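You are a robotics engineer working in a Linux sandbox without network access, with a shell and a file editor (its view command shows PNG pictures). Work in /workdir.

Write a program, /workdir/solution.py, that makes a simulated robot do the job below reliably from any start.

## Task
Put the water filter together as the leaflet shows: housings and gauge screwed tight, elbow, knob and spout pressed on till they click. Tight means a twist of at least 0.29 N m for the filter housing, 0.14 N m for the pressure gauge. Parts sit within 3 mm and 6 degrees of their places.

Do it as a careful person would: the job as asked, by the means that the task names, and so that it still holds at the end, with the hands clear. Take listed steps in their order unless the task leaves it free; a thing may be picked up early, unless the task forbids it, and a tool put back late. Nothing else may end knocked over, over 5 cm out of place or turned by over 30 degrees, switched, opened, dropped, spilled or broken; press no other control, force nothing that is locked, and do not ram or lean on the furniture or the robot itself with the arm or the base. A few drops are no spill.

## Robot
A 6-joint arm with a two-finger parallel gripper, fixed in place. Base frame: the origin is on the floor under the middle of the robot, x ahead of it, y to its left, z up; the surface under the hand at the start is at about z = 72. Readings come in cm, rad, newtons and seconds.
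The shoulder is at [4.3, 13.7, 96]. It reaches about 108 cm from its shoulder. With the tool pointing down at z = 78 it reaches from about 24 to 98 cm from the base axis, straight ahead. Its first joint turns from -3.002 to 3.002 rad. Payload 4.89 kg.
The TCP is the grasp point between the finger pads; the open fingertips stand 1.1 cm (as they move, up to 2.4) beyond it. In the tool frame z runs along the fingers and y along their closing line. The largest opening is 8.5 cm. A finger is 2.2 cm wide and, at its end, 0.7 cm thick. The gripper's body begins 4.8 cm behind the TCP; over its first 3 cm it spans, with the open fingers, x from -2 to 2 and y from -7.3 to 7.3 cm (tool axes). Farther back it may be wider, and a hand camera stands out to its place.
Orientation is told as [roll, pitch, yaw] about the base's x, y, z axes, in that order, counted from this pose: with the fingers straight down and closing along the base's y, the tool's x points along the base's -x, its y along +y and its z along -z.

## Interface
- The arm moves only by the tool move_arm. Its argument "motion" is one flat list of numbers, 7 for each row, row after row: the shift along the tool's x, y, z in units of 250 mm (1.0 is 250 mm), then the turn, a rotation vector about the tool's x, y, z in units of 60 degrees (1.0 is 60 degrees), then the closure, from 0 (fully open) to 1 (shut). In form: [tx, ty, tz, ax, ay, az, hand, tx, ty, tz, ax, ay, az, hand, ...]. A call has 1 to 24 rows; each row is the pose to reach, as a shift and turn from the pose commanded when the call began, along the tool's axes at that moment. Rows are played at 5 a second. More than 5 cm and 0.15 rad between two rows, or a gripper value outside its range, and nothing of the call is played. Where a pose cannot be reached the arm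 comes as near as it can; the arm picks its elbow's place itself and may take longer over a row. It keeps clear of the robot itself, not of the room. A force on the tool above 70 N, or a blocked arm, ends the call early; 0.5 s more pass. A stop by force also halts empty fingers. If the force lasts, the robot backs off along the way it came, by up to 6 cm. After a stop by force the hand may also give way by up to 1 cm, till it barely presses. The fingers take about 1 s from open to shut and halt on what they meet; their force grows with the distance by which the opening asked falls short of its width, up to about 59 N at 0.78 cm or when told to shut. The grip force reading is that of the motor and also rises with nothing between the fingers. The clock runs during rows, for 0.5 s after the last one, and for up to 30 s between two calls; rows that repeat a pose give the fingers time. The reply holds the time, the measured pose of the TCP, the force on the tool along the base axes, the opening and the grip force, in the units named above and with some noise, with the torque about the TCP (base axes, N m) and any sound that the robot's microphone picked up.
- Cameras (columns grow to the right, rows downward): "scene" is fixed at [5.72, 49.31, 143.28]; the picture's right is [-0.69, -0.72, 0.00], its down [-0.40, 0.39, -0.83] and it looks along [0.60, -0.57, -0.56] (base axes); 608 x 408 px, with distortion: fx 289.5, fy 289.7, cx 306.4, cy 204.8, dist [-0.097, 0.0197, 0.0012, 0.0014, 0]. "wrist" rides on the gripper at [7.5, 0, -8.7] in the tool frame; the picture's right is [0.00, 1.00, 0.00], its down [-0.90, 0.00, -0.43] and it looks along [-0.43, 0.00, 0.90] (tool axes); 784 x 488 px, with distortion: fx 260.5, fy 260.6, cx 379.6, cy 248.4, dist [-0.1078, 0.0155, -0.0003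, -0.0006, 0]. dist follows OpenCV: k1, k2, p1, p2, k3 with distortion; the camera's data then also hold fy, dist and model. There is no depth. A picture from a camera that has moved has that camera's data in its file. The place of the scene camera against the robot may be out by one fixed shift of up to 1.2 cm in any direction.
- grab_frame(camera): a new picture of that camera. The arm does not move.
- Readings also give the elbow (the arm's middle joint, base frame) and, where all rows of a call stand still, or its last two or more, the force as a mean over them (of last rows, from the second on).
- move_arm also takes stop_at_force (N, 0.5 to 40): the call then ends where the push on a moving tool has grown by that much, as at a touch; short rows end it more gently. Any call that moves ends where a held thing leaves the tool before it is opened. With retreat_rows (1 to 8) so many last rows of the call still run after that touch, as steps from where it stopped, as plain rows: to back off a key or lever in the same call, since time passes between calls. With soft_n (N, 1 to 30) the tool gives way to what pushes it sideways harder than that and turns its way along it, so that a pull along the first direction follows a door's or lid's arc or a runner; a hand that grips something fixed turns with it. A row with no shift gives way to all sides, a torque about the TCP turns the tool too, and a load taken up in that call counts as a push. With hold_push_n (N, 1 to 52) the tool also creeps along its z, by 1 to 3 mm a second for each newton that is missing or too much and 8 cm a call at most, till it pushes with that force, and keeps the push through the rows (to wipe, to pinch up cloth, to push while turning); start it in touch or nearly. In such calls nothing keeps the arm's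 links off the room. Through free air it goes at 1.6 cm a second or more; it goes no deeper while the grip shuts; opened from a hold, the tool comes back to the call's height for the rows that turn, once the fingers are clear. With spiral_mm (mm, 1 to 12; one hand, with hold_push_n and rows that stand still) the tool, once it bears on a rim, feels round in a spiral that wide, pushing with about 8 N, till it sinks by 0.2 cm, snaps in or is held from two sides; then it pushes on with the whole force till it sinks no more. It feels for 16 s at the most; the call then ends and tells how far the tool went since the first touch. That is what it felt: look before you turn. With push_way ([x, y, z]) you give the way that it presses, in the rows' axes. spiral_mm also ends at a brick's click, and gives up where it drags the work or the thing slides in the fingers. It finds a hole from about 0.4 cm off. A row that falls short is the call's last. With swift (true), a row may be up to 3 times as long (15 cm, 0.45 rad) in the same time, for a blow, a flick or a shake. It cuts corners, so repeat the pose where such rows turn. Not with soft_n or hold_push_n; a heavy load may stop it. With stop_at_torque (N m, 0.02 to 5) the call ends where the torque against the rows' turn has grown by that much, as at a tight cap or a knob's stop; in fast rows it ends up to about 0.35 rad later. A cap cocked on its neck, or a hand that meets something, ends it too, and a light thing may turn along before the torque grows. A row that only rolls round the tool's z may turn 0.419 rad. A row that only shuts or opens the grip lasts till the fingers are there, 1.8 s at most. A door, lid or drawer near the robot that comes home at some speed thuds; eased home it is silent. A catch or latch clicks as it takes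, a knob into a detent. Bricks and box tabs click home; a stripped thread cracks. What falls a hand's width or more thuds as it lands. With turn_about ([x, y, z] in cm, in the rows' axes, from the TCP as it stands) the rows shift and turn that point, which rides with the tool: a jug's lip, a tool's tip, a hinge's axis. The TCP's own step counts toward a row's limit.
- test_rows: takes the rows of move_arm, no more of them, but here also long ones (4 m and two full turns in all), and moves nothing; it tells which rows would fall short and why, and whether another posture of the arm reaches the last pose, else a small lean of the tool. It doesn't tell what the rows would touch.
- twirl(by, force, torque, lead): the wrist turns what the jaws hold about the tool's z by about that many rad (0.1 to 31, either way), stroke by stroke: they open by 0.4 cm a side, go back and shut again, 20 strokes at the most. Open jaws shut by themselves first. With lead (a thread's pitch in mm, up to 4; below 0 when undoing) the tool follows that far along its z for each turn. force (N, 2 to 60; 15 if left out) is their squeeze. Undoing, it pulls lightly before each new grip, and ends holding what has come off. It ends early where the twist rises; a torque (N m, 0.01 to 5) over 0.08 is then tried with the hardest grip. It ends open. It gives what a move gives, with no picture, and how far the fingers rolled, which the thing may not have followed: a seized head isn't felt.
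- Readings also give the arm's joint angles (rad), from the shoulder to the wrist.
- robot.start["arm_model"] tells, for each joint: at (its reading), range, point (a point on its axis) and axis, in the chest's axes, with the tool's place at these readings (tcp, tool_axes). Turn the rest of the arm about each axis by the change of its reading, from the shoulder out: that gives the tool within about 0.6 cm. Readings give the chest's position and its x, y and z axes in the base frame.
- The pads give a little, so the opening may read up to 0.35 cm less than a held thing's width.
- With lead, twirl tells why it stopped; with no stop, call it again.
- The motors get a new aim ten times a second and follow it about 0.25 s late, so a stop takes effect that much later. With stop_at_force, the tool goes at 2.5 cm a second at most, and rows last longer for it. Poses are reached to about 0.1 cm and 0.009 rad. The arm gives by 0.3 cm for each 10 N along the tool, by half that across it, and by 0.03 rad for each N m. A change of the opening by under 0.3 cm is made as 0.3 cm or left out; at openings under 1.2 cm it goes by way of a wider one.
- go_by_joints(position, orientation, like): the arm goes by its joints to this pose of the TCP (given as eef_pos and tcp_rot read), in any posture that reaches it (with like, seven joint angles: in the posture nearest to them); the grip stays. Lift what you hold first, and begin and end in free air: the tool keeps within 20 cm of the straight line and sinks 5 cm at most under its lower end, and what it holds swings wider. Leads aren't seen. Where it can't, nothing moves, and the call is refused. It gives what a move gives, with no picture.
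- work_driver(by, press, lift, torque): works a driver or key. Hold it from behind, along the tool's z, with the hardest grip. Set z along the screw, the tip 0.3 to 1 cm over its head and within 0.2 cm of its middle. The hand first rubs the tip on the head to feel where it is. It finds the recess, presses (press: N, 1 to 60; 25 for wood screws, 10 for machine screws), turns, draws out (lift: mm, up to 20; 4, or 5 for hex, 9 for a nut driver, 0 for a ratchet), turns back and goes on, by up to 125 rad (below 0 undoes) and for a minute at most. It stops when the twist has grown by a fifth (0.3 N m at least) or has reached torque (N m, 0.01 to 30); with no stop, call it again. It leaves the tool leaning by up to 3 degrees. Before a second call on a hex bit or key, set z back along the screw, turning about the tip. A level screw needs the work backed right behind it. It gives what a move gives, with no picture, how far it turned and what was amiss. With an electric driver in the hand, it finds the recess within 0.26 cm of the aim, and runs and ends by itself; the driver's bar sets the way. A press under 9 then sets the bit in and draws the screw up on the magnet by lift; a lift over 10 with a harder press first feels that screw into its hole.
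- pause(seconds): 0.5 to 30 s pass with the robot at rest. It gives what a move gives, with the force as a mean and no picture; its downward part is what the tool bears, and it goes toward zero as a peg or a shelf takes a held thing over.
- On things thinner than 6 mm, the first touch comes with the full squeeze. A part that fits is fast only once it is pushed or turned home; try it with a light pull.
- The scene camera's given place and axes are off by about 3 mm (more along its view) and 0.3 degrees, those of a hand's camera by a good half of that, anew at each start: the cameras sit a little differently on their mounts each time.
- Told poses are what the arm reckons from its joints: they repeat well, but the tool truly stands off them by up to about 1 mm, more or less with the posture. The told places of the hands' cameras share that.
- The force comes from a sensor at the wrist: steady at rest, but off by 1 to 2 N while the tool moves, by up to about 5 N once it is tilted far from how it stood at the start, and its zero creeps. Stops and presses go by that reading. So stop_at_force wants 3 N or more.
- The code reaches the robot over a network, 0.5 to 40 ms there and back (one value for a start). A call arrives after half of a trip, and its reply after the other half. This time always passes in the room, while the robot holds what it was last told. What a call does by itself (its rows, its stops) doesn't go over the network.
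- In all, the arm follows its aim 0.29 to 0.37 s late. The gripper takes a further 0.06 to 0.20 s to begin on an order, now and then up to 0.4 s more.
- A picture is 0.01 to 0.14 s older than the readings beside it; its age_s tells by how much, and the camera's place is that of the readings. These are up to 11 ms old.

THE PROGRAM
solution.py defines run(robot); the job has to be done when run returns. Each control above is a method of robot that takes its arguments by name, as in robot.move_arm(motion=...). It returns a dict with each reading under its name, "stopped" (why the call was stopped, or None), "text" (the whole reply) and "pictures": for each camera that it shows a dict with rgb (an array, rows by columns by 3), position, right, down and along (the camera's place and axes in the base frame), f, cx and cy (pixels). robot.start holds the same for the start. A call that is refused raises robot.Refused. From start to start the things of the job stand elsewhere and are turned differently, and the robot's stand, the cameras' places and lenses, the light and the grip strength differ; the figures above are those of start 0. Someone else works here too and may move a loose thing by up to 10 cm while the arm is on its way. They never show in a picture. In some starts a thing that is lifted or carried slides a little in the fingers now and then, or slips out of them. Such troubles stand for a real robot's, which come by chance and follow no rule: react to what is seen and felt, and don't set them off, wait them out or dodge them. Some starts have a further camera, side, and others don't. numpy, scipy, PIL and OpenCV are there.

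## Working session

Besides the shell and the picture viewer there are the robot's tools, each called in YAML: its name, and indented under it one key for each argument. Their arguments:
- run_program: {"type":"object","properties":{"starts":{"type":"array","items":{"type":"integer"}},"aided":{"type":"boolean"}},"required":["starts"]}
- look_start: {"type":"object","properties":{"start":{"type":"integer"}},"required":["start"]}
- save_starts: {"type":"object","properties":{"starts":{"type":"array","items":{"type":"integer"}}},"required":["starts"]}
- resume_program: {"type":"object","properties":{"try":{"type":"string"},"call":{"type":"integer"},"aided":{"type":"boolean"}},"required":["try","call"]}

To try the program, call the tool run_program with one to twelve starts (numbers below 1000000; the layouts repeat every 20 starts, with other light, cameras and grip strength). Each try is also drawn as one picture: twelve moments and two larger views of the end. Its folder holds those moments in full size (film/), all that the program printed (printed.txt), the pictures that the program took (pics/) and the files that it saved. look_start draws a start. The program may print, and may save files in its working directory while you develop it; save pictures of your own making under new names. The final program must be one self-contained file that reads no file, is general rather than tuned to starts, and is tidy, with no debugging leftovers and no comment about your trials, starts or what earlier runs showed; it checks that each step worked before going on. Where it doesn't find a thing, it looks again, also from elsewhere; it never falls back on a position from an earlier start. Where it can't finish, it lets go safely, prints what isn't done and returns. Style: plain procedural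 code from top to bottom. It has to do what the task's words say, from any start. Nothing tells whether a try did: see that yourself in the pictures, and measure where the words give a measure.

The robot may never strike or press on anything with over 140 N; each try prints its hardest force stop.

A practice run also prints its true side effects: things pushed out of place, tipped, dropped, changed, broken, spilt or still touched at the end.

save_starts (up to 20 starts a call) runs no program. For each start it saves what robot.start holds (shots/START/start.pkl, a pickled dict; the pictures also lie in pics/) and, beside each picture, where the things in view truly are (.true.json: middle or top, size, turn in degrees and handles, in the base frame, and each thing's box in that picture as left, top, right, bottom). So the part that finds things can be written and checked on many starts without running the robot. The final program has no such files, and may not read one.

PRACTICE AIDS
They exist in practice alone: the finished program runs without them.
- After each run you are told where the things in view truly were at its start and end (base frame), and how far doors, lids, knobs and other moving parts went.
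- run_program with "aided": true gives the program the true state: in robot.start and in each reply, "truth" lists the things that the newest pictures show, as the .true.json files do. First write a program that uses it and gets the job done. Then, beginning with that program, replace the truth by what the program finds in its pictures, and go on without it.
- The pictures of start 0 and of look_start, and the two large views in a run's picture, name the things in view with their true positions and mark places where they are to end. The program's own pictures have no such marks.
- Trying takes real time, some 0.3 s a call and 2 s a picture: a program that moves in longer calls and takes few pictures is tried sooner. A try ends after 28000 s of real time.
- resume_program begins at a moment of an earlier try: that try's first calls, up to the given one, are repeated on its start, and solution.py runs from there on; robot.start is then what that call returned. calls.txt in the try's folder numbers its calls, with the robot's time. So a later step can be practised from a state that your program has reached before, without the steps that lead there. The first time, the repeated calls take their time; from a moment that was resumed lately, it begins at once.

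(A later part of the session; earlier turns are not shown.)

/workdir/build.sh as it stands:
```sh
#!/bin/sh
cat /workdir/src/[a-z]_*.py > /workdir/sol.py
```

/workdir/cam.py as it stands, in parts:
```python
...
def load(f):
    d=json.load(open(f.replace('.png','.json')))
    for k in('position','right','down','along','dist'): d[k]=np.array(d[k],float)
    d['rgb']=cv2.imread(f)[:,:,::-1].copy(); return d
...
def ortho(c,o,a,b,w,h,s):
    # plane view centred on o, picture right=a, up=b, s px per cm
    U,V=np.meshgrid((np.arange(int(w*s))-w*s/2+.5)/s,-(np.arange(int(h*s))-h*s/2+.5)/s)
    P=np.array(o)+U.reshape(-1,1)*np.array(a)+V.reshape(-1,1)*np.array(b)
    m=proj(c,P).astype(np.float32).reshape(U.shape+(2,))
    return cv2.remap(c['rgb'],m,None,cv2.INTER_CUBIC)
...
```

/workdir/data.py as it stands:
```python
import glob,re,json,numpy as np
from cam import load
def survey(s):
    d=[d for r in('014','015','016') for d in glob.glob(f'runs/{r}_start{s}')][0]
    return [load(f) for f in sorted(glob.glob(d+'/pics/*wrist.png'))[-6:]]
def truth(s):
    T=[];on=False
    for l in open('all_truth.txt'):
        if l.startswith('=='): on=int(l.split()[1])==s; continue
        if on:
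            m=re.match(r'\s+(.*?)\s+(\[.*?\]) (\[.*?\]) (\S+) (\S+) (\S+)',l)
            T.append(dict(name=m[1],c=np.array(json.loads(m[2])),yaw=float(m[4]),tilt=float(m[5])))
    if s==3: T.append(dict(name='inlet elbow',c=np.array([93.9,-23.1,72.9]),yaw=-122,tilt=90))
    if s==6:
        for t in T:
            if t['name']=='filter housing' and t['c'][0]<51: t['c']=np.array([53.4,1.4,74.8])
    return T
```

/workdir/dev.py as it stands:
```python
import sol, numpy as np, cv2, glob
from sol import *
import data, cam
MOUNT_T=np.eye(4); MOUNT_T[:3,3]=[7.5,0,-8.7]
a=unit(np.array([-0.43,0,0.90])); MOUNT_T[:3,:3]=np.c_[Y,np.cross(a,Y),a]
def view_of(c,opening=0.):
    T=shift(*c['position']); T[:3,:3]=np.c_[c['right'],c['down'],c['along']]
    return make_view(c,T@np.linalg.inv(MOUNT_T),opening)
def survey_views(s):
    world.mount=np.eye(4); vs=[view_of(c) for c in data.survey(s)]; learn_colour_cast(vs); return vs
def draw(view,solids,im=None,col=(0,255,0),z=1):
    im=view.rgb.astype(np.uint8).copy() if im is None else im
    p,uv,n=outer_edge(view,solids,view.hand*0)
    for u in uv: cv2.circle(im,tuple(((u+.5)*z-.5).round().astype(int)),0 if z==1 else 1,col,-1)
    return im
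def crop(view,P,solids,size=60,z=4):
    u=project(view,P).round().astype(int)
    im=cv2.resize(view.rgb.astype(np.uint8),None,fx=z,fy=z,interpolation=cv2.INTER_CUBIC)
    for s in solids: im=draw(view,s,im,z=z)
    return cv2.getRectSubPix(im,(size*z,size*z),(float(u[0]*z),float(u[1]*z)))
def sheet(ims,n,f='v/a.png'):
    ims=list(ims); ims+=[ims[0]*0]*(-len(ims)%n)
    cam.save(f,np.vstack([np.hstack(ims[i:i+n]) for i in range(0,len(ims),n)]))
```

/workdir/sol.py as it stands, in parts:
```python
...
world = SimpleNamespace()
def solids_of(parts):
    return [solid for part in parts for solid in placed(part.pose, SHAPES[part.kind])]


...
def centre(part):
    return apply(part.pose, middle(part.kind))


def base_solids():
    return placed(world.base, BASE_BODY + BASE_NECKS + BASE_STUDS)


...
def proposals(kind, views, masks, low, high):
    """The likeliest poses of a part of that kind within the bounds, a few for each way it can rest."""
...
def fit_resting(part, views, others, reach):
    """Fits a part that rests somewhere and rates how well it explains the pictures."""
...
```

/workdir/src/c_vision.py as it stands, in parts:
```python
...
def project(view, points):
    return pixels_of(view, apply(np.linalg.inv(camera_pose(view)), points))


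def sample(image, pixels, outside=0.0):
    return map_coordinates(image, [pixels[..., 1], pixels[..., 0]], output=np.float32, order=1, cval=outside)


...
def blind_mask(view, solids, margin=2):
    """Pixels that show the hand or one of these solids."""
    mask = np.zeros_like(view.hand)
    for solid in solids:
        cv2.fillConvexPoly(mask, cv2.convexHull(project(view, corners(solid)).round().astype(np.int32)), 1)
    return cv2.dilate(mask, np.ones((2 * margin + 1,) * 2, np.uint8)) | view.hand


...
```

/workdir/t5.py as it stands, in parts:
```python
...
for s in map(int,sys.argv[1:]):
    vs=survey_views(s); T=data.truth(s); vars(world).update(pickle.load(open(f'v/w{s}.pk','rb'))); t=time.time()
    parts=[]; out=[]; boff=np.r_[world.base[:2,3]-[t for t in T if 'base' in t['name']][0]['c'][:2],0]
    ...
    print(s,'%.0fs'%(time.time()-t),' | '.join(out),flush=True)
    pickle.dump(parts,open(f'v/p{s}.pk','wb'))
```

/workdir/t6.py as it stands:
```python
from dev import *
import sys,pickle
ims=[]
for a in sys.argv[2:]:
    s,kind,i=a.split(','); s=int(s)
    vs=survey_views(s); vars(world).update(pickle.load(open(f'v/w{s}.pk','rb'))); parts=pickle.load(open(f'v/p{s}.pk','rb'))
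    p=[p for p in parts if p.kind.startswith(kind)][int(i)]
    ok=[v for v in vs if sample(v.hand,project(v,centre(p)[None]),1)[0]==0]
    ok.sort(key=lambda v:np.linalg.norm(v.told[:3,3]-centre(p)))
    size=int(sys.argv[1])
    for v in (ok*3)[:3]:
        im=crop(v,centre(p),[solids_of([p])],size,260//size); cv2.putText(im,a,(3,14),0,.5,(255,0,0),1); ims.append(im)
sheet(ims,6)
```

```bash
cd /workdir; cat solution.py; sed -n 1,40p all_truth.txt; cat cam.py sheet.py; cat lib1.py
```

```text
import sys; sys.path.insert(0,'/workdir')
from lib1 import *
def run(robot):
    begin(robot)
    p=S['p'].copy(); p[2]=106
    go(p,down(0),w=0)
    for x,y in [(61,-18),(61,10),(61,36),(78,33),(80,8),(80,-18)]:
        r=go([x,y,106],down(0),hold=1)
        if 'out of reach' in r['text']: show('far')
        pic()
    pic('scene')
== 0 [52.58, 19.32, 106.91] [0.0, 0.0, 0.0] [-0.01, -0.01, 96.0] []
  carbon cartridge    [72.8, -20.7, 77.8] [3.9, 3.9, 10.5] -150.0 0 72.6 
  filter base         [81.6, 14.9, 75.4] [28.0, 14.0, 6.8] -91.0 0 72.0 
  filter housing      [56.4, 21.3, 74.8] [5.6, 5.6, 12.9] -161.0 90 72.0 
  filter housing      [76.4, 42.9, 79.0] [5.6, 5.6, 12.9] -87.0 0 72.6 
  filter housing      [77.6, 50.5, 75.4] [5.6, 5.6, 12.9] -108.0 90 72.6 
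  housing seal        [68.0, 49.6, 73.6] [5.8, 5.8, 0.5] -87.0 0 73.4 
  housing seal        [68.4, 42.5, 73.6] [5.8, 5.8, 0.5] -87.0 0 73.4 
  housing seal        [68.7, 35.4, 73.6] [5.8, 5.8, 0.5] -87.0 0 73.4 
  inlet elbow         [67.2, 12.4, 72.9] [3.3, 2.0, 3.2] 160.0 90 71.8 
  pressure gauge      [87.6, -20.6, 73.6] [4.0, 4.0, 3.4] 65.0 60 70.7 
  sediment cartridge  [78.5, -8.3, 77.8] [3.9, 3.9, 10.5] -18.0 0 72.6 
  softener cartridge  [67.9, 21.3, 77.2] [3.9, 3.9, 10.5] 59.0 0 72.0 
  swan spout          [78.8, -30.9, 72.8] [2.2, 7.1, 13.8] 174.0 93 71.3 
  valve knob          [67.4, -7.6, 73.7] [3.0, 3.0, 2.2] -1.0 0 72.6 
== 1 [33.1, 35.24, 97.68] [0.0, 0.0, -0.002] [-0.01, -0.01, 96.0] []
  carbon cartridge    [87.4, -32.5, 77.2] [3.9, 3.9, 10.5] 150.0 0 72.0 
  filter base         [86.3, 11.8, 75.4] [28.0, 14.0, 6.8] -88.0 0 72.0 
  filter housing      [56.1, 22.2, 74.8] [5.6, 5.6, 12.9] 90.0 90 72.0 
  filter housing      [82.2, 42.4, 79.0] [5.6, 5.6, 12.9] -90.0 0 72.6 
  filter housing      [89.8, 42.8, 75.4] [5.6, 5.6, 12.9] 84.0 90 72.6 
  housing seal        [74.2, 35.3, 73.6] [5.8, 5.8, 0.5] -90.0 0 73.4 
  housing seal        [74.2, 42.4, 73.6] [5.8, 5.8, 0.5] -90.0 0 73.4 
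  housing seal        [74.2, 49.5, 73.6] [5.8, 5.8, 0.5] -90.0 0 73.4 
  inlet elbow         [74.3, 19.9, 72.9] [3.3, 2.0, 3.2] -14.0 90 71.8 
  pressure gauge      [80.9, -8.4, 74.3] [4.0, 4.0, 3.4] 38.0 0 72.6 
  sediment cartridge  [85.1, -21.9, 77.8] [3.9, 3.9, 10.5] 136.0 0 72.6 
  softener cartridge  [70.5, 13.2, 77.2] [3.9, 3.9, 10.5] -7.0 0 72.0 
  swan spout          [94.9, -18.7, 73.4] [2.2, 7.1, 13.8] -132.0 83 70.8 
  valve knob          [76.1, -20.7, 73.7] [3.0, 3.0, 2.2] -112.0 0 72.6 
== 2 [56.55, -5.42, 101.5] [0.0, 0.0, 0.0] [-0.0, -0.0, 96.0] []
  carbon cartridge    [74.6, -27.3, 77.8] [3.9, 3.9, 10.5] -170.0 0 72.6 
  draining tray       [63.7, -20.6, 72.9] [23.0, 30.0, 1.9] -90.0 0 72.0 
  filter base         [71.8, 9.4, 75.4] [28.0, 14.0, 6.8] -90.0 0 72.0 
  filter housing      [54.3, 14.9, 74.8] [5.6, 5.6, 12.9] 152.0 90 72.0 
  filter housing      [67.3, 37.1, 79.0] [5.6, 5.6, 12.9] -88.0 0 72.6 
  filter housing      [74.7, 37.7, 75.4] [5.6, 5.6, 12.9] -119.0 90 72.6 
  housing seal        [59.0, 43.9, 73.6] [5.8, 5.8, 0.5] -88.0 0 73.4 
  housing seal        [59.3, 36.8, 73.6] [5.8, 5.8, 0.5] -88.0 0 73.4 
  housing seal        [59.5, 29.7, 73.6] [5.8, 5.8, 0.5] -88.0 0 73.4 
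import json, cv2, numpy as np
def load(f):
    d=json.load(open(f.replace('.png','.json')))
    for k in('position','right','down','along','dist'): d[k]=np.array(d[k],float)
    d['rgb']=cv2.imread(f)[:,:,::-1].copy(); return d
def proj(c,P):
    Q=(np.atleast_2d(P)-c['position'])@np.array([c['right'],c['down'],c['along']]).T
    x,y=Q[:,0]/Q[:,2],Q[:,1]/Q[:,2]; k1,k2,p1,p2,k3=c['dist']; r=x*x+y*y; s=1+k1*r+k2*r*r+k3*r**3
    return np.stack([c['f']*(x*s+2*p1*x*y+p2*(r+2*x*x))+c['cx'],c['fy']*(y*s+p1*(r+2*y*y)+2*p2*x*y)+c['cy']],1)
def ray(c,uv):
    K=np.array([[c['f'],0,c['cx']],[0,c['fy'],c['cy']],[0,0,1]])
    n=cv2.undistortPointsIter(np.array(uv,float).reshape(-1,1,2),K,c['dist'],None,None,(3,50,1e-9)).reshape(-1,2)
    return np.c_[n,np.ones(len(n))]@np.array([c['right'],c['down'],c['along']])
def onz(c,uv,z):
    d=ray(c,uv); return c['position']+d*((z-c['position'][2])/d[:,2])[:,None]
def ortho(c,o,a,b,w,h,s):
    # plane view centred on o, picture right=a, up=b, s px per cm
    U,V=np.meshgrid((np.arange(int(w*s))-w*s/2+.5)/s,-(np.arange(int(h*s))-h*s/2+.5)/s)
    P=np.array(o)+U.reshape(-1,1)*np.array(a)+V.reshape(-1,1)*np.array(b)
    m=proj(c,P).astype(np.float32).reshape(U.shape+(2,))
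    return cv2.remap(c['rgb'],m,None,cv2.INTER_CUBIC)
def grid(im,s,step=1):
    im=im.copy(); h,w=im.shape[:2]
    for i in np.arange(-40,40,step):
        for j in np.arange(-40,40,step):
            cv2.circle(im,(int(w/2+i*s),int(h/2+j*s)),2 if (i==0 or j==0) else 1,(0,255,0) if (i%5==0 and j%5==0) else (255,0,0),-1)
    return im
def save(f,im): cv2.imwrite(f,np.ascontiguousarray(im[:,:,::-1]))
import cv2,glob,numpy as np,sys
# usage: sheet.py [run-prefix|-] first last [crop]
a=sys.argv[1:]
d=sorted(glob.glob('runs/'+(a[0] if a and a[0]!='-' else '')+'*'))[-1]
fs=sorted(glob.glob(d+'/pics/*wrist.png'))
fs=fs[int(a[1]):int(a[2])] if len(a)>2 else fs[1:]
crop=a[3] if len(a)>3 else 'c'
ims=[]
for f in fs:
    im=cv2.imread(f)
    im=im[100:400,190:590].copy() if crop=='c' else cv2.resize(im,(523,325),interpolation=cv2.INTER_AREA)
    cv2.putText(im,f.split('/')[-1][:-10],(4,16),0,.55,(0,255,255),2); ims.append(im)
n=4 if crop=='c' else 3
ims+=[ims[0]*0]*(-len(ims)%n)
cv2.imwrite('v/a.png',np.vstack([np.hstack(ims[i:i+n]) for i in range(0,len(ims),n)])); print(d,len(fs))
import numpy as np, cv2
from scipy.spatial.transform import Rotation as Rot
R0 = np.diag([-1., 1., -1.]); Z=np.array([0,0,1.])
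S = {}
STD=('time','eef_pos','tcp_rot','contact_force','moment','gripper_width','finger_force','joint angles','elbow','chest position','chest axes',"joints allow a turn about the tool's z of",'stopped','truth')
def show(t,r=None):
    r=r or S['r']
    f=lambda v:','.join('%g'%x for x in v)
    print(t, f(r['eef_pos']), 'r',f(r['tcp_rot']), 'F',f(r['contact_force']), 'M',f(r['moment']), 'w',r['gripper_width'], r['finger_force'], (r['stopped'] or '').split(';')[0][:150].replace('the force on the tool changed by as much as was asked','F'), [l[:150] for l in r['text'].split('\n') if l.split(':')[0] not in STD+('mean force','stops so far') and not l.startswith('stopped')] or '')
def rot_of(rpy): return Rot.from_euler('xyz', rpy).as_matrix() @ R0
def note(r):
    S['r'] = r; S['p'] = np.array(r['eef_pos'], float); S['R'] = rot_of(r['tcp_rot']); S['cp'],S['cR']=S['p'],S['R']; return r
def begin(robot):
    S['robot'] = robot; note(robot.start); S['g'] = 1-robot.start['gripper_width']/8.51
    if robot.start['finger_force']>5: S['g']=1.
    S['g']=min(1,max(0,S['g']))
def go(p=None, R=None, w=None, step=4.0, turn=0.13, hold=0, **kw):
    R = S['cR'] if R is None else R
    p = S['cp'] if p is None else np.array(p,float)
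    if w is not None: S['g'] = 1-w/8.5
    for _ in range(8):
        cp,cR=S['cp'],S['cR']
        d = cR.T @ (p - cp)
        v = Rot.from_matrix(cR.T @ R).as_rotvec()
        n = max(1, int(np.ceil(max(np.linalg.norm(d) / step, np.linalg.norm(v) / turn))))
        rows = []
        for i in list(range(1, n + 1)) + [n]*hold:
            rows += list(d * i / n / 25) + list(v * i / n / (np.pi / 3)) + [S['g']]
        r = note(S['robot'].move_arm(motion=[float(x) for x in rows[:24*7]], **kw))
        if r['stopped'] and not kw: show('!!STOP')
        if r['stopped'] or 'hold_push_n' in kw or 'soft_n' in kw: break
        k=min(n,24)/n
        S['cp'],S['cR']=cp+cR@d*k,cR@Rot.from_rotvec(v*k).as_matrix()
        if n <= 24: break
    return r
def up(h,**kw): return go(S['cp']+Z*h,**kw)
def down(yaw=0., pitch=0., roll=0.): return Rot.from_euler('xyz', np.radians([roll, pitch, yaw])).as_matrix() @ R0
def pic(cam='wrist'):
    r = S['robot'].grab_frame(camera=cam)
    return r['pictures'][cam]
def truth(name,near=None,fresh=False):
    r=S['robot'].grab_frame(camera='scene') if fresh else S['r']
    T=[t for t in r['truth'] if name in t['name']]
    if near is not None: T.sort(key=lambda t:np.linalg.norm(np.array(t['centre'][:2])-near[:2]))
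    if T: print('   TRUE',T[0]['name'],T[0]['centre'],T[0]['yaw'],T[0]['tilt'],T[0]['foot_top_z'])
    return T[0] if T else None
def B(x,y,z): return np.array([71.86+x+.006*y,9.444+y-.006*x,z])
```

View /workdir/start0/pics/000_scene.png

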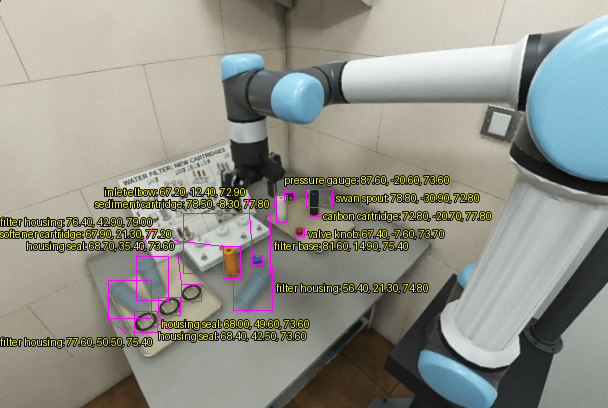

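```bash
cd /workdir && cat > t7.py <<'F'
from dev import *
import pickle
ims=[]
for s in range(20):
    cs=data.survey(s); vars(world).update(pickle.load(open(f'v/w{s}.pk','rb')))
    P,h=world.leaflet[0]
    o=P[:3,3]-P[:3,0]*0.2
    c=min(cs,key=lambda c:np.linalg.norm(c['position']-(o+[-22,0,25])))
    im=cam.ortho(c,o,-Y,P[:3,2],44,32,7)
    cv2.putText(im,str(s),(3,14),0,.5,(255,0,0),1); ims.append(im)
sheet(ims,5)
for s in range(20):
    T=data.truth(s); b=[t for t in T if 'base' in t['name']][0]
    print(s,b['c'][:2],b['yaw'],' '.join('%s%d'%(t['name'].split()[-1][:2] if 'cartr' not in t['name'] else t['name'][:3],t['tilt']) for t in T if not any(k in t['name'] for k in('seal','base','tray'))))
F
python3 t7.py
```

```text
0 [81.6 14.9] -91.0 car0 ho90 ho0 ho90 el90 ga60 sed0 sof0 sp93 kn0
1 [86.3 11.8] -88.0 car0 ho90 ho0 ho90 el90 ga0 sed0 sof0 sp83 kn0
2 [71.8  9.4] -90.0 car0 ho90 ho0 ho90 el90 le0 ga0 sed0 sof0 sp93 kn0
3 [72.2 -1.6] -90.0 car0 ho0 ho90 ho0 le0 ga0 sed0 sof0 sp95 kn0 el90
4 [86.  -6.5] -95.0 car0 ho90 ho0 ho0 el90 ga0 sed0 sof0 sp93 kn0
5 [77.2  8.4] -90.0 car0 ho90 ho0 ho90 el72 ga0 sed0 sof0 sp94 kn0
6 [67.2 -6.6] -90.0 car0 ho90 ho0 ho0 el90 ga0 sed0 sof0 sp83 kn0
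7 [87.2 -1.6] -90.0 car0 ho90 ho93 ho0 el90 ga0 sed0 sof0 sp93 kn0
8 [81.4 14.2] -89.0 car0 ho90 ho0 ho0 el90 le0 ga0 sed0 sof0 sp84 kn0
9 [71.  8.] -86.0 car0 ho90 ho0 ho0 el90 ga0 sed0 sof0 sp93 kn0
10 [76.8 -0.7] -91.0 car0 ho0 ho0 ho0 el90 ga0 sed0 sof0 sp93 kn0
11 [77.2  8.4] -90.0 car0 ho90 ho90 ho0 el90 ga0 sed0 sof0 sp93 kn0
12 [75.7 -7.1] -95.0 car0 ho0 ho0 ho0 el90 ga0 sed0 sof0 sp93 kn0
13 [77.2  3.4] -90.0 car0 ho90 ho0 ho90 el90 ga0 sed0 sof0 sp89 kn0
14 [82.2  3.4] -90.0 car0 ho90 ho0 ho0 el90 ga0 sed0 sof0 sp93 kn0
15 [76.5  3.2] -90.0 car0 ho0 ho0 ho90 el90 ga0 sed0 sof0 sp93 kn0
16 [87.2  3.4] -90.0 car0 ho90 ho0 ho90 el90 ga0 sed0 sof0 sp93 kn0
17 [77.2  8.4] -90.0 car0 ho90 ho0 ho0 el90 le0 ga0 sed0 sof0 sp89 kn0
18 [72.2 -6.6] -90.0 car0 ho90 ho0 ho0 el90 le0 ga0 sed0 sof0 sp93 kn0
19 [75.6  9. ] -85.0 car0 ho0 ho0 ho90 el90 ga0 sed0 sof0 sp93 kn0
```

View /workdir/v/a.png

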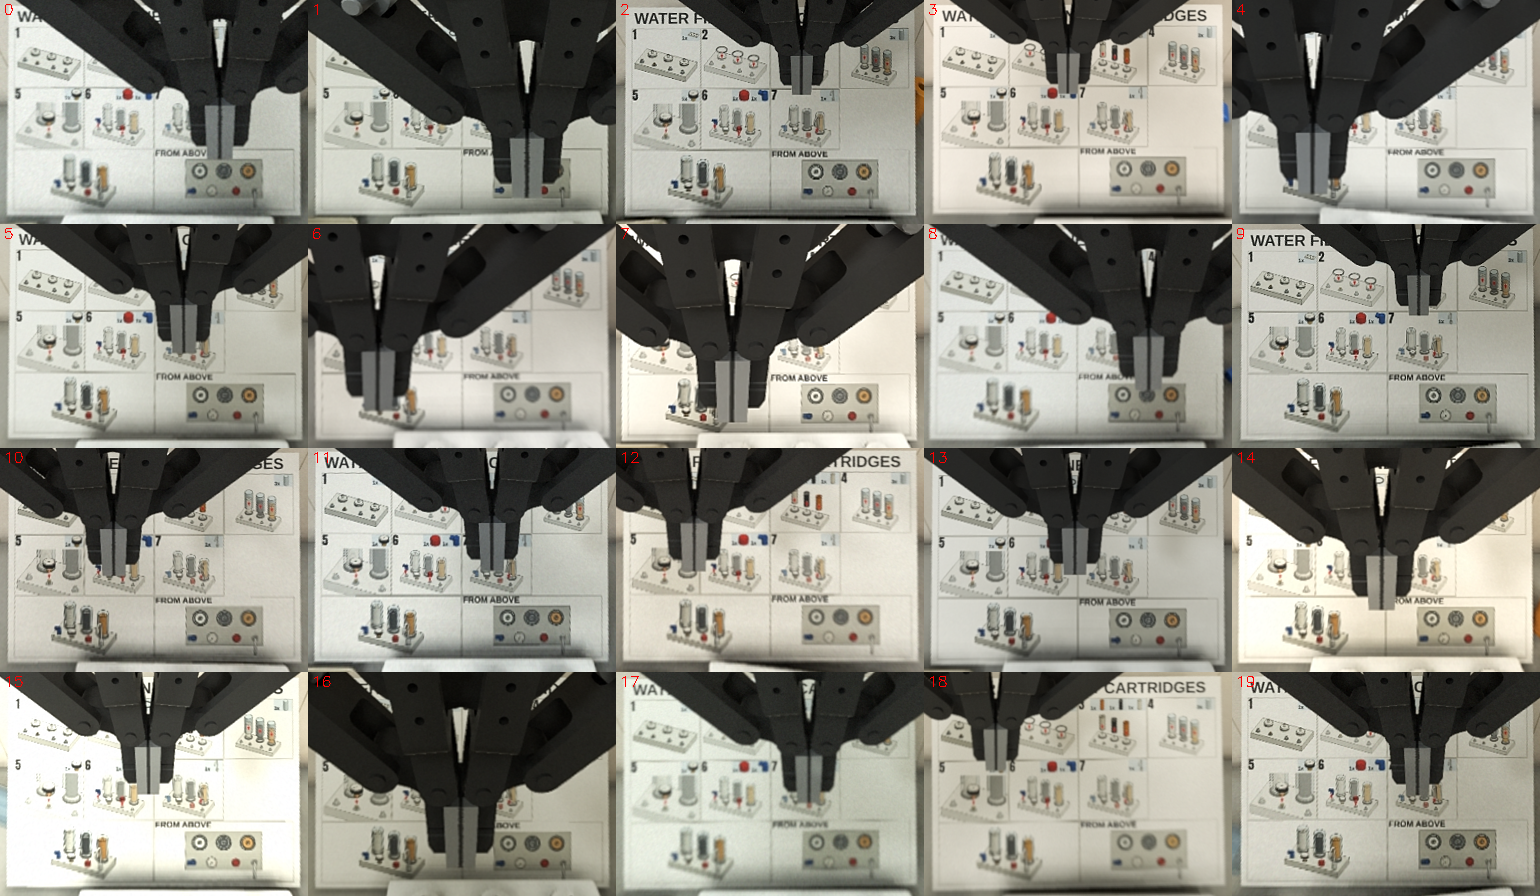

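```bash
cd /workdir && ./build.sh && python3 t6.py 52 2,knob,0 5,knob,0 0,gauge,0 6,gauge,0 1,spout,0 6,spout,0 7,spout,0 3,spout,0 14,spout,0 12,carbon,0; head -3 v/o
```

```text
0 9s soft 0.1/0 0.75 0.72 | **knob 0.2/89 0.76 0.51 | elbo 0.3/0 0.78 0.63 | hous 0.2/0 0.90 0.71 | hous 0.3/1 0.64 0.54 | **hous 0.6/0 0.54 0.49 | carb 0.3/0 0.84 0.64 | seal 0.1/0 0.65 0.69 | seal 0.1/0 0.65 0.68 | seal 0.1/0 0.66 0.66 | sedi 0.3/0 0.66 0.59 | **gaug 91.0/60 0.50 0.07 | spou 0.1/1 0.37 0.54
1 8s soft 0.1/0 0.73 0.76 | **knob 0.3/90 0.84 0.56 | elbo 0.2/2 0.74 0.57 | hous 0.0/0 0.88 0.79 | **hous 0.8/1 0.64 0.56 | **hous 0.5/0 0.63 0.56 | carb 0.1/0 0.61 0.58 | seal 0.1/0 0.73 0.65 | seal 0.1/0 0.70 0.66 | seal 0.1/0 0.71 0.63 | sedi 0.3/0 0.77 0.59 | gaug 0.4/0 0.64 0.51 | **spou 56.4/4 0.30 0.31
2 8s soft 0.1/0 0.81 0.80 | **knob 0.2/90 0.85 0.55 | elbo 0.1/1 0.70 0.56 | hous 0.2/1 0.89 0.72 | hous 0.2/1 0.72 0.69 | hous 0.4/0 0.64 0.56 | carb 0.3/0 0.79 0.69 | seal 0.2/0 0.78 0.58 | seal 0.1/0 0.78 0.58 | seal 0.1/0 0.78 0.58 | sedi 0.1/0 0.47 0.63 | gaug 0.0/0 0.66 0.67 | spou 0.6/4 0.35 0.45
```

View /workdir/v/a.png

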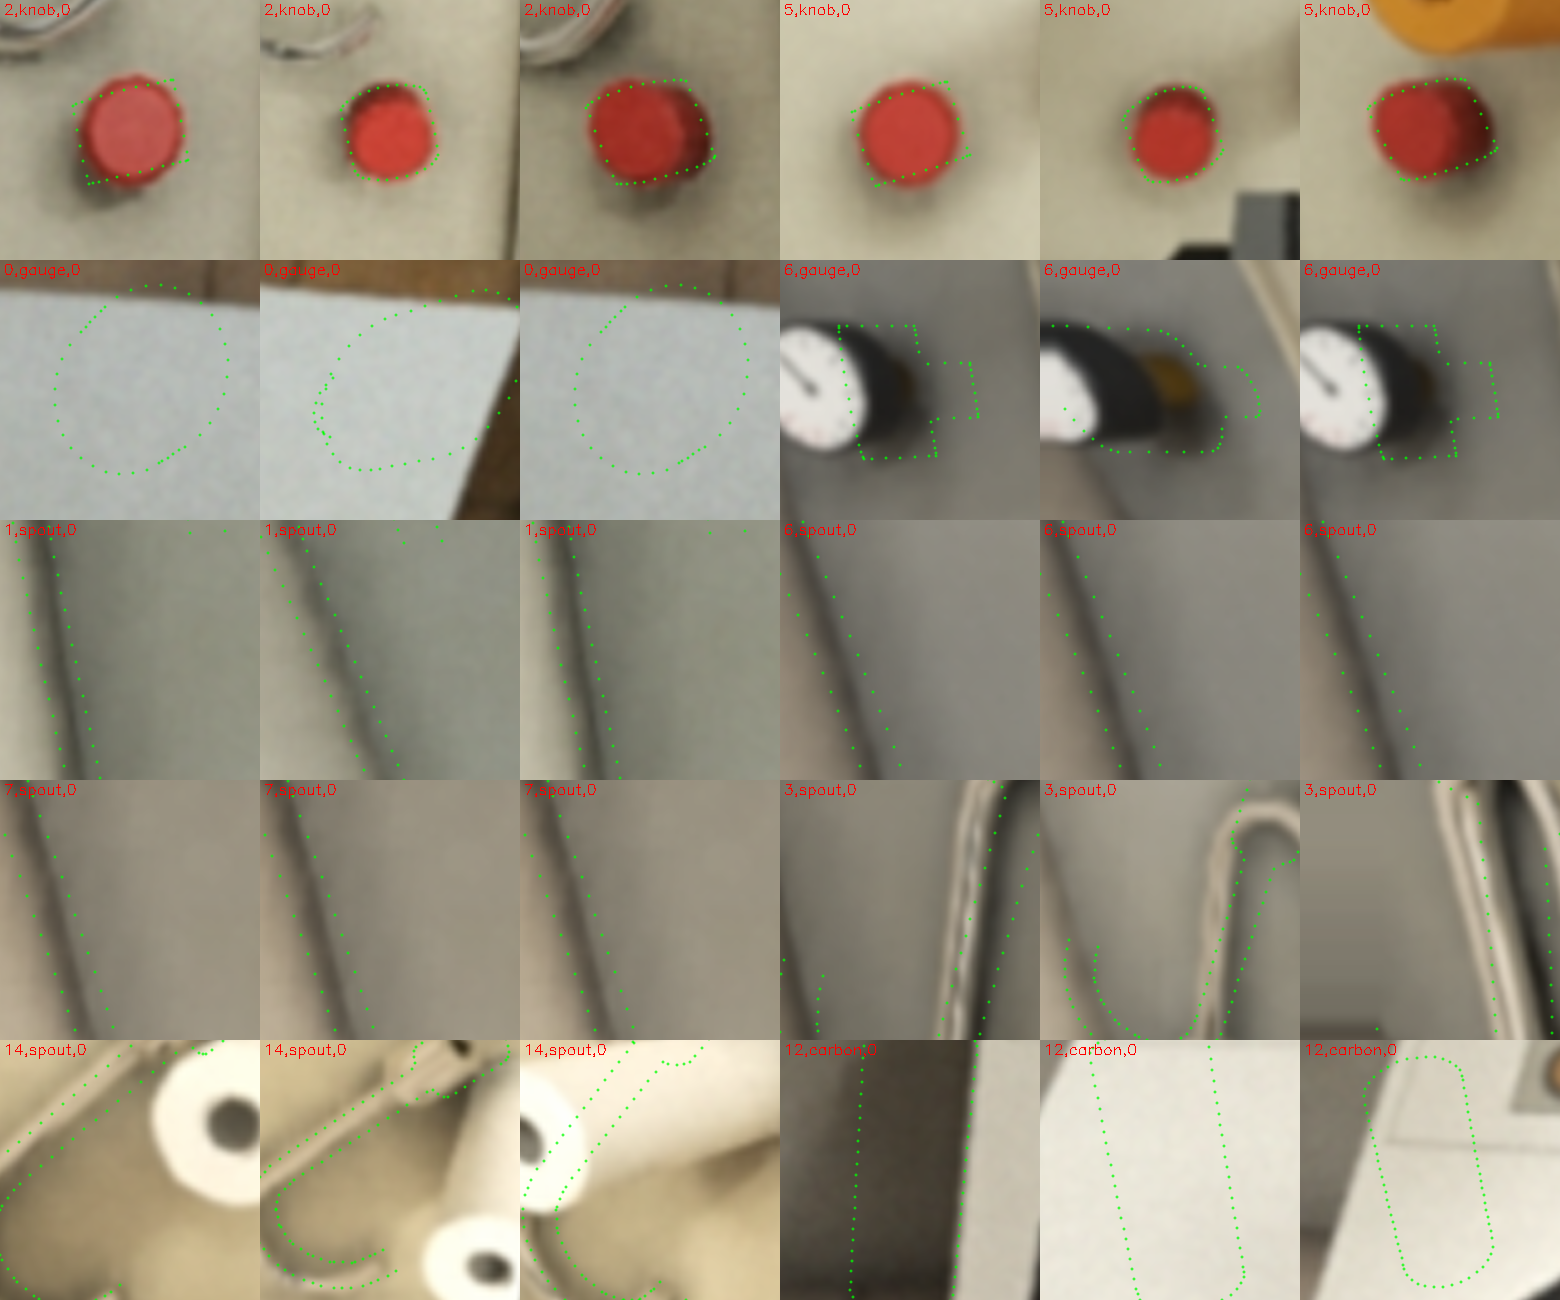

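```bash
cd /workdir && cat > t8.py <<'F'
from dev import *
import pickle,sys
ims=[]
for a in sys.argv[2:]:
    s,kind=a.split(','); s=int(s)
    vs=survey_views(s); vars(world).update(pickle.load(open(f'v/w{s}.pk','rb'))); parts=pickle.load(open(f'v/p{s}.pk','rb'))
    others=parts[:[p.kind for p in parts].index(kind)]
    t=[t for t in data.truth(s) if kind in t['name']][0]
    fixed = world.leaflet + base_solids() + solids_of(others)
    masks=[blind_mask(v,fixed,3) for v in vs]
    for ri,pose in proposals(kind,vs,masks,world.low,world.high):
        p=SimpleNamespace(kind=kind,pose=pose); c0=centre(p); fit_resting(p,vs,fixed,.8)
        print(a,ri,(c0-t['c']).round(1),(centre(p)-t['c']).round(1),round(p.score,2),round(p.support,2))
    ok=[v for v in vs if sample(v.hand,project(v,t['c'][None]),1)[0]==0]
    ok.sort(key=lambda v:np.linalg.norm(v.told[:3,3]-t['c']))
    size=int(sys.argv[1])
    for v in (ok*3)[:3]:
        ims.append(crop(v,t['c'],[],size,260//size))
sheet(ims,6)
F
python3 t8.py 130 2,knob 0,gauge 6,gauge 12,carbon 1,spout 6,spout 7,spout 3,spout
```

```text
2,knob 1 [-0.  -0.  -0.2] [-0.2 -0.1 -0.1] 0.85 0.55
2,knob 0 [-0.  -0.  -0.6] [-0.2 -0.1 -0.4] 0.78 0.6
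2,knob 1 [-0.  -0.  -0.2] [-0.2 -0.1 -0.1] 0.81 0.53
0,gauge 1 [-55.7  72.7   0.2] [-55.6  72.4   0.2] 0.36 0.03
0,gauge 1 [-54.9  72.7   0.2] [-55.   72.8   0.2] 0.1 0.06
0,gauge 2 [-55.3  73.9   0.4] [-54.7  74.8   0.4] 0.36 0.03
0,gauge 2 [-54.9  73.5   0.4] [-54.3  73.9   0.4] 0.01 0.01
0,gauge 3 [-55.3  74.7   0.1] [-55.8  74.6   0.1] 0.0 0.0
0,gauge 0 [-54.9  72.7   0.1] [-54.9  72.4   0.1] 0.5 0.07
6,gauge 1 [0.4 2.1 0.1] [ 0.1  2.  -0. ] 0.48 0.35
6,gauge 2 [0.8 1.7 0.3] [0.7 0.8 0.3] 0.35 0.32
6,gauge 1 [ 3.2 42.9  0.1] [ 3.3 42.1  0. ] 0.12 0.12
6,gauge 0 [-0.   1.3  0. ] [-0.2 -0.1 -0. ] 0.35 0.4
6,gauge 2 [0.4 0.9 0.3] [ 0.5 -0.1  0.1] 0.13 0.15
6,gauge 3 [-0.  -1.1  0. ] [ 0.3 -1.  -0. ] 0.31 0.32
12,carbon 1 [18.  16.5 -3.8] [17.7 17.3 -3.8] 0.5 0.33
12,carbon 1 [13.2 17.7 -3.8] [13.6 17.8 -3.9] 0.56 0.17
12,carbon 0 [12.8 18.1 -0.5] [12.4 18.5 -0.5] 0.41 0.1
1,spout 1 [-8.  12.  -0.3] [-7.8 12.  -0.1] 0.28 0.32
1,spout 1 [-11.6  51.6  -0.3] [-12.1  51.6  -0.6] 0.27 0.34
1,spout 0 [-8.8 51.6 -0.3] [-7.8 51.7 -0.6] 0.29 0.4
1,spout 0 [-10.   47.2  -0.3] [-9.6 46.8 -0.4] 0.32 0.35
1,spout 1 [-29.2  66.   -0.3] [-29.2  66.4  -0.6] 0.27 0.3
1,spout 0 [-12.8  12.   -0.3] [-13.5  12.3  -0.7] 0.17 0.24
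6,spout 1 [-30.6  69.5  -0.7] [-30.6  69.8  -0.8] 0.46 0.33
6,spout 0 [-28.2   1.5  -0.7] [-28.5   1.3  -0.9] 0.44 0.35
6,spout 0 [-29.8  59.1  -0.7] [-30.2  59.   -0.6] 0.31 0.32
6,spout 0 [-35.4  68.7  -0.7] [-35.6  68.5  -0.6] 0.24 0.23
6,spout 1 [-35.   62.7  -0.7] [-35.3  62.5  -0.7] 0.24 0.23
6,spout 1 [-35.4  69.1  -0.7] [-35.4  68.5  -0.8] 0.34 0.27
7,spout 1 [-2.4 65.2  0.3] [-3.1 65.   0.2] 0.28 0.29
7,spout 0 [-16.8  82.8   0.3] [-16.6  82.7   0.3] 0.4 0.36
7,spout 0 [-23.2  12.    0.3] [-23.2  12.1   0.5] 0.34 0.32
7,spout 0 [ 0.4 65.2  0.3] [ 1.4 64.9  0.1] 0.29 0.33
7,spout 1 [ 1.2 82.8  0.3] [ 1.2 83.2  0.5] 0.27 0.31
7,spout 1 [1.6 1.2 0.3] [ 1.5  1.3 -0. ] 0.25 0.4
3,spout 1 [12.2 68.3 -0.5] [12.4 68.6 -0.3] 0.29 0.42
3,spout 0 [11.4 79.1 -0.5] [11.7 79.3 -0.8] 0.34 0.34
3,spout 0 [ 8.6 64.7 -0.5] [ 8.9 64.9 -0.6] 0.29 0.39
3,spout 1 [ 7.8 82.3 -0.5] [ 7.6 82.9 -1.1] 0.49 0.39
3,spout 0 [-12.2  10.3  -0.5] [-12.   10.1  -0.6] 0.36 0.34
3,spout 1 [-13.8  77.5  -0.5] [-13.5  77.8  -0.8] 0.44 0.34
```

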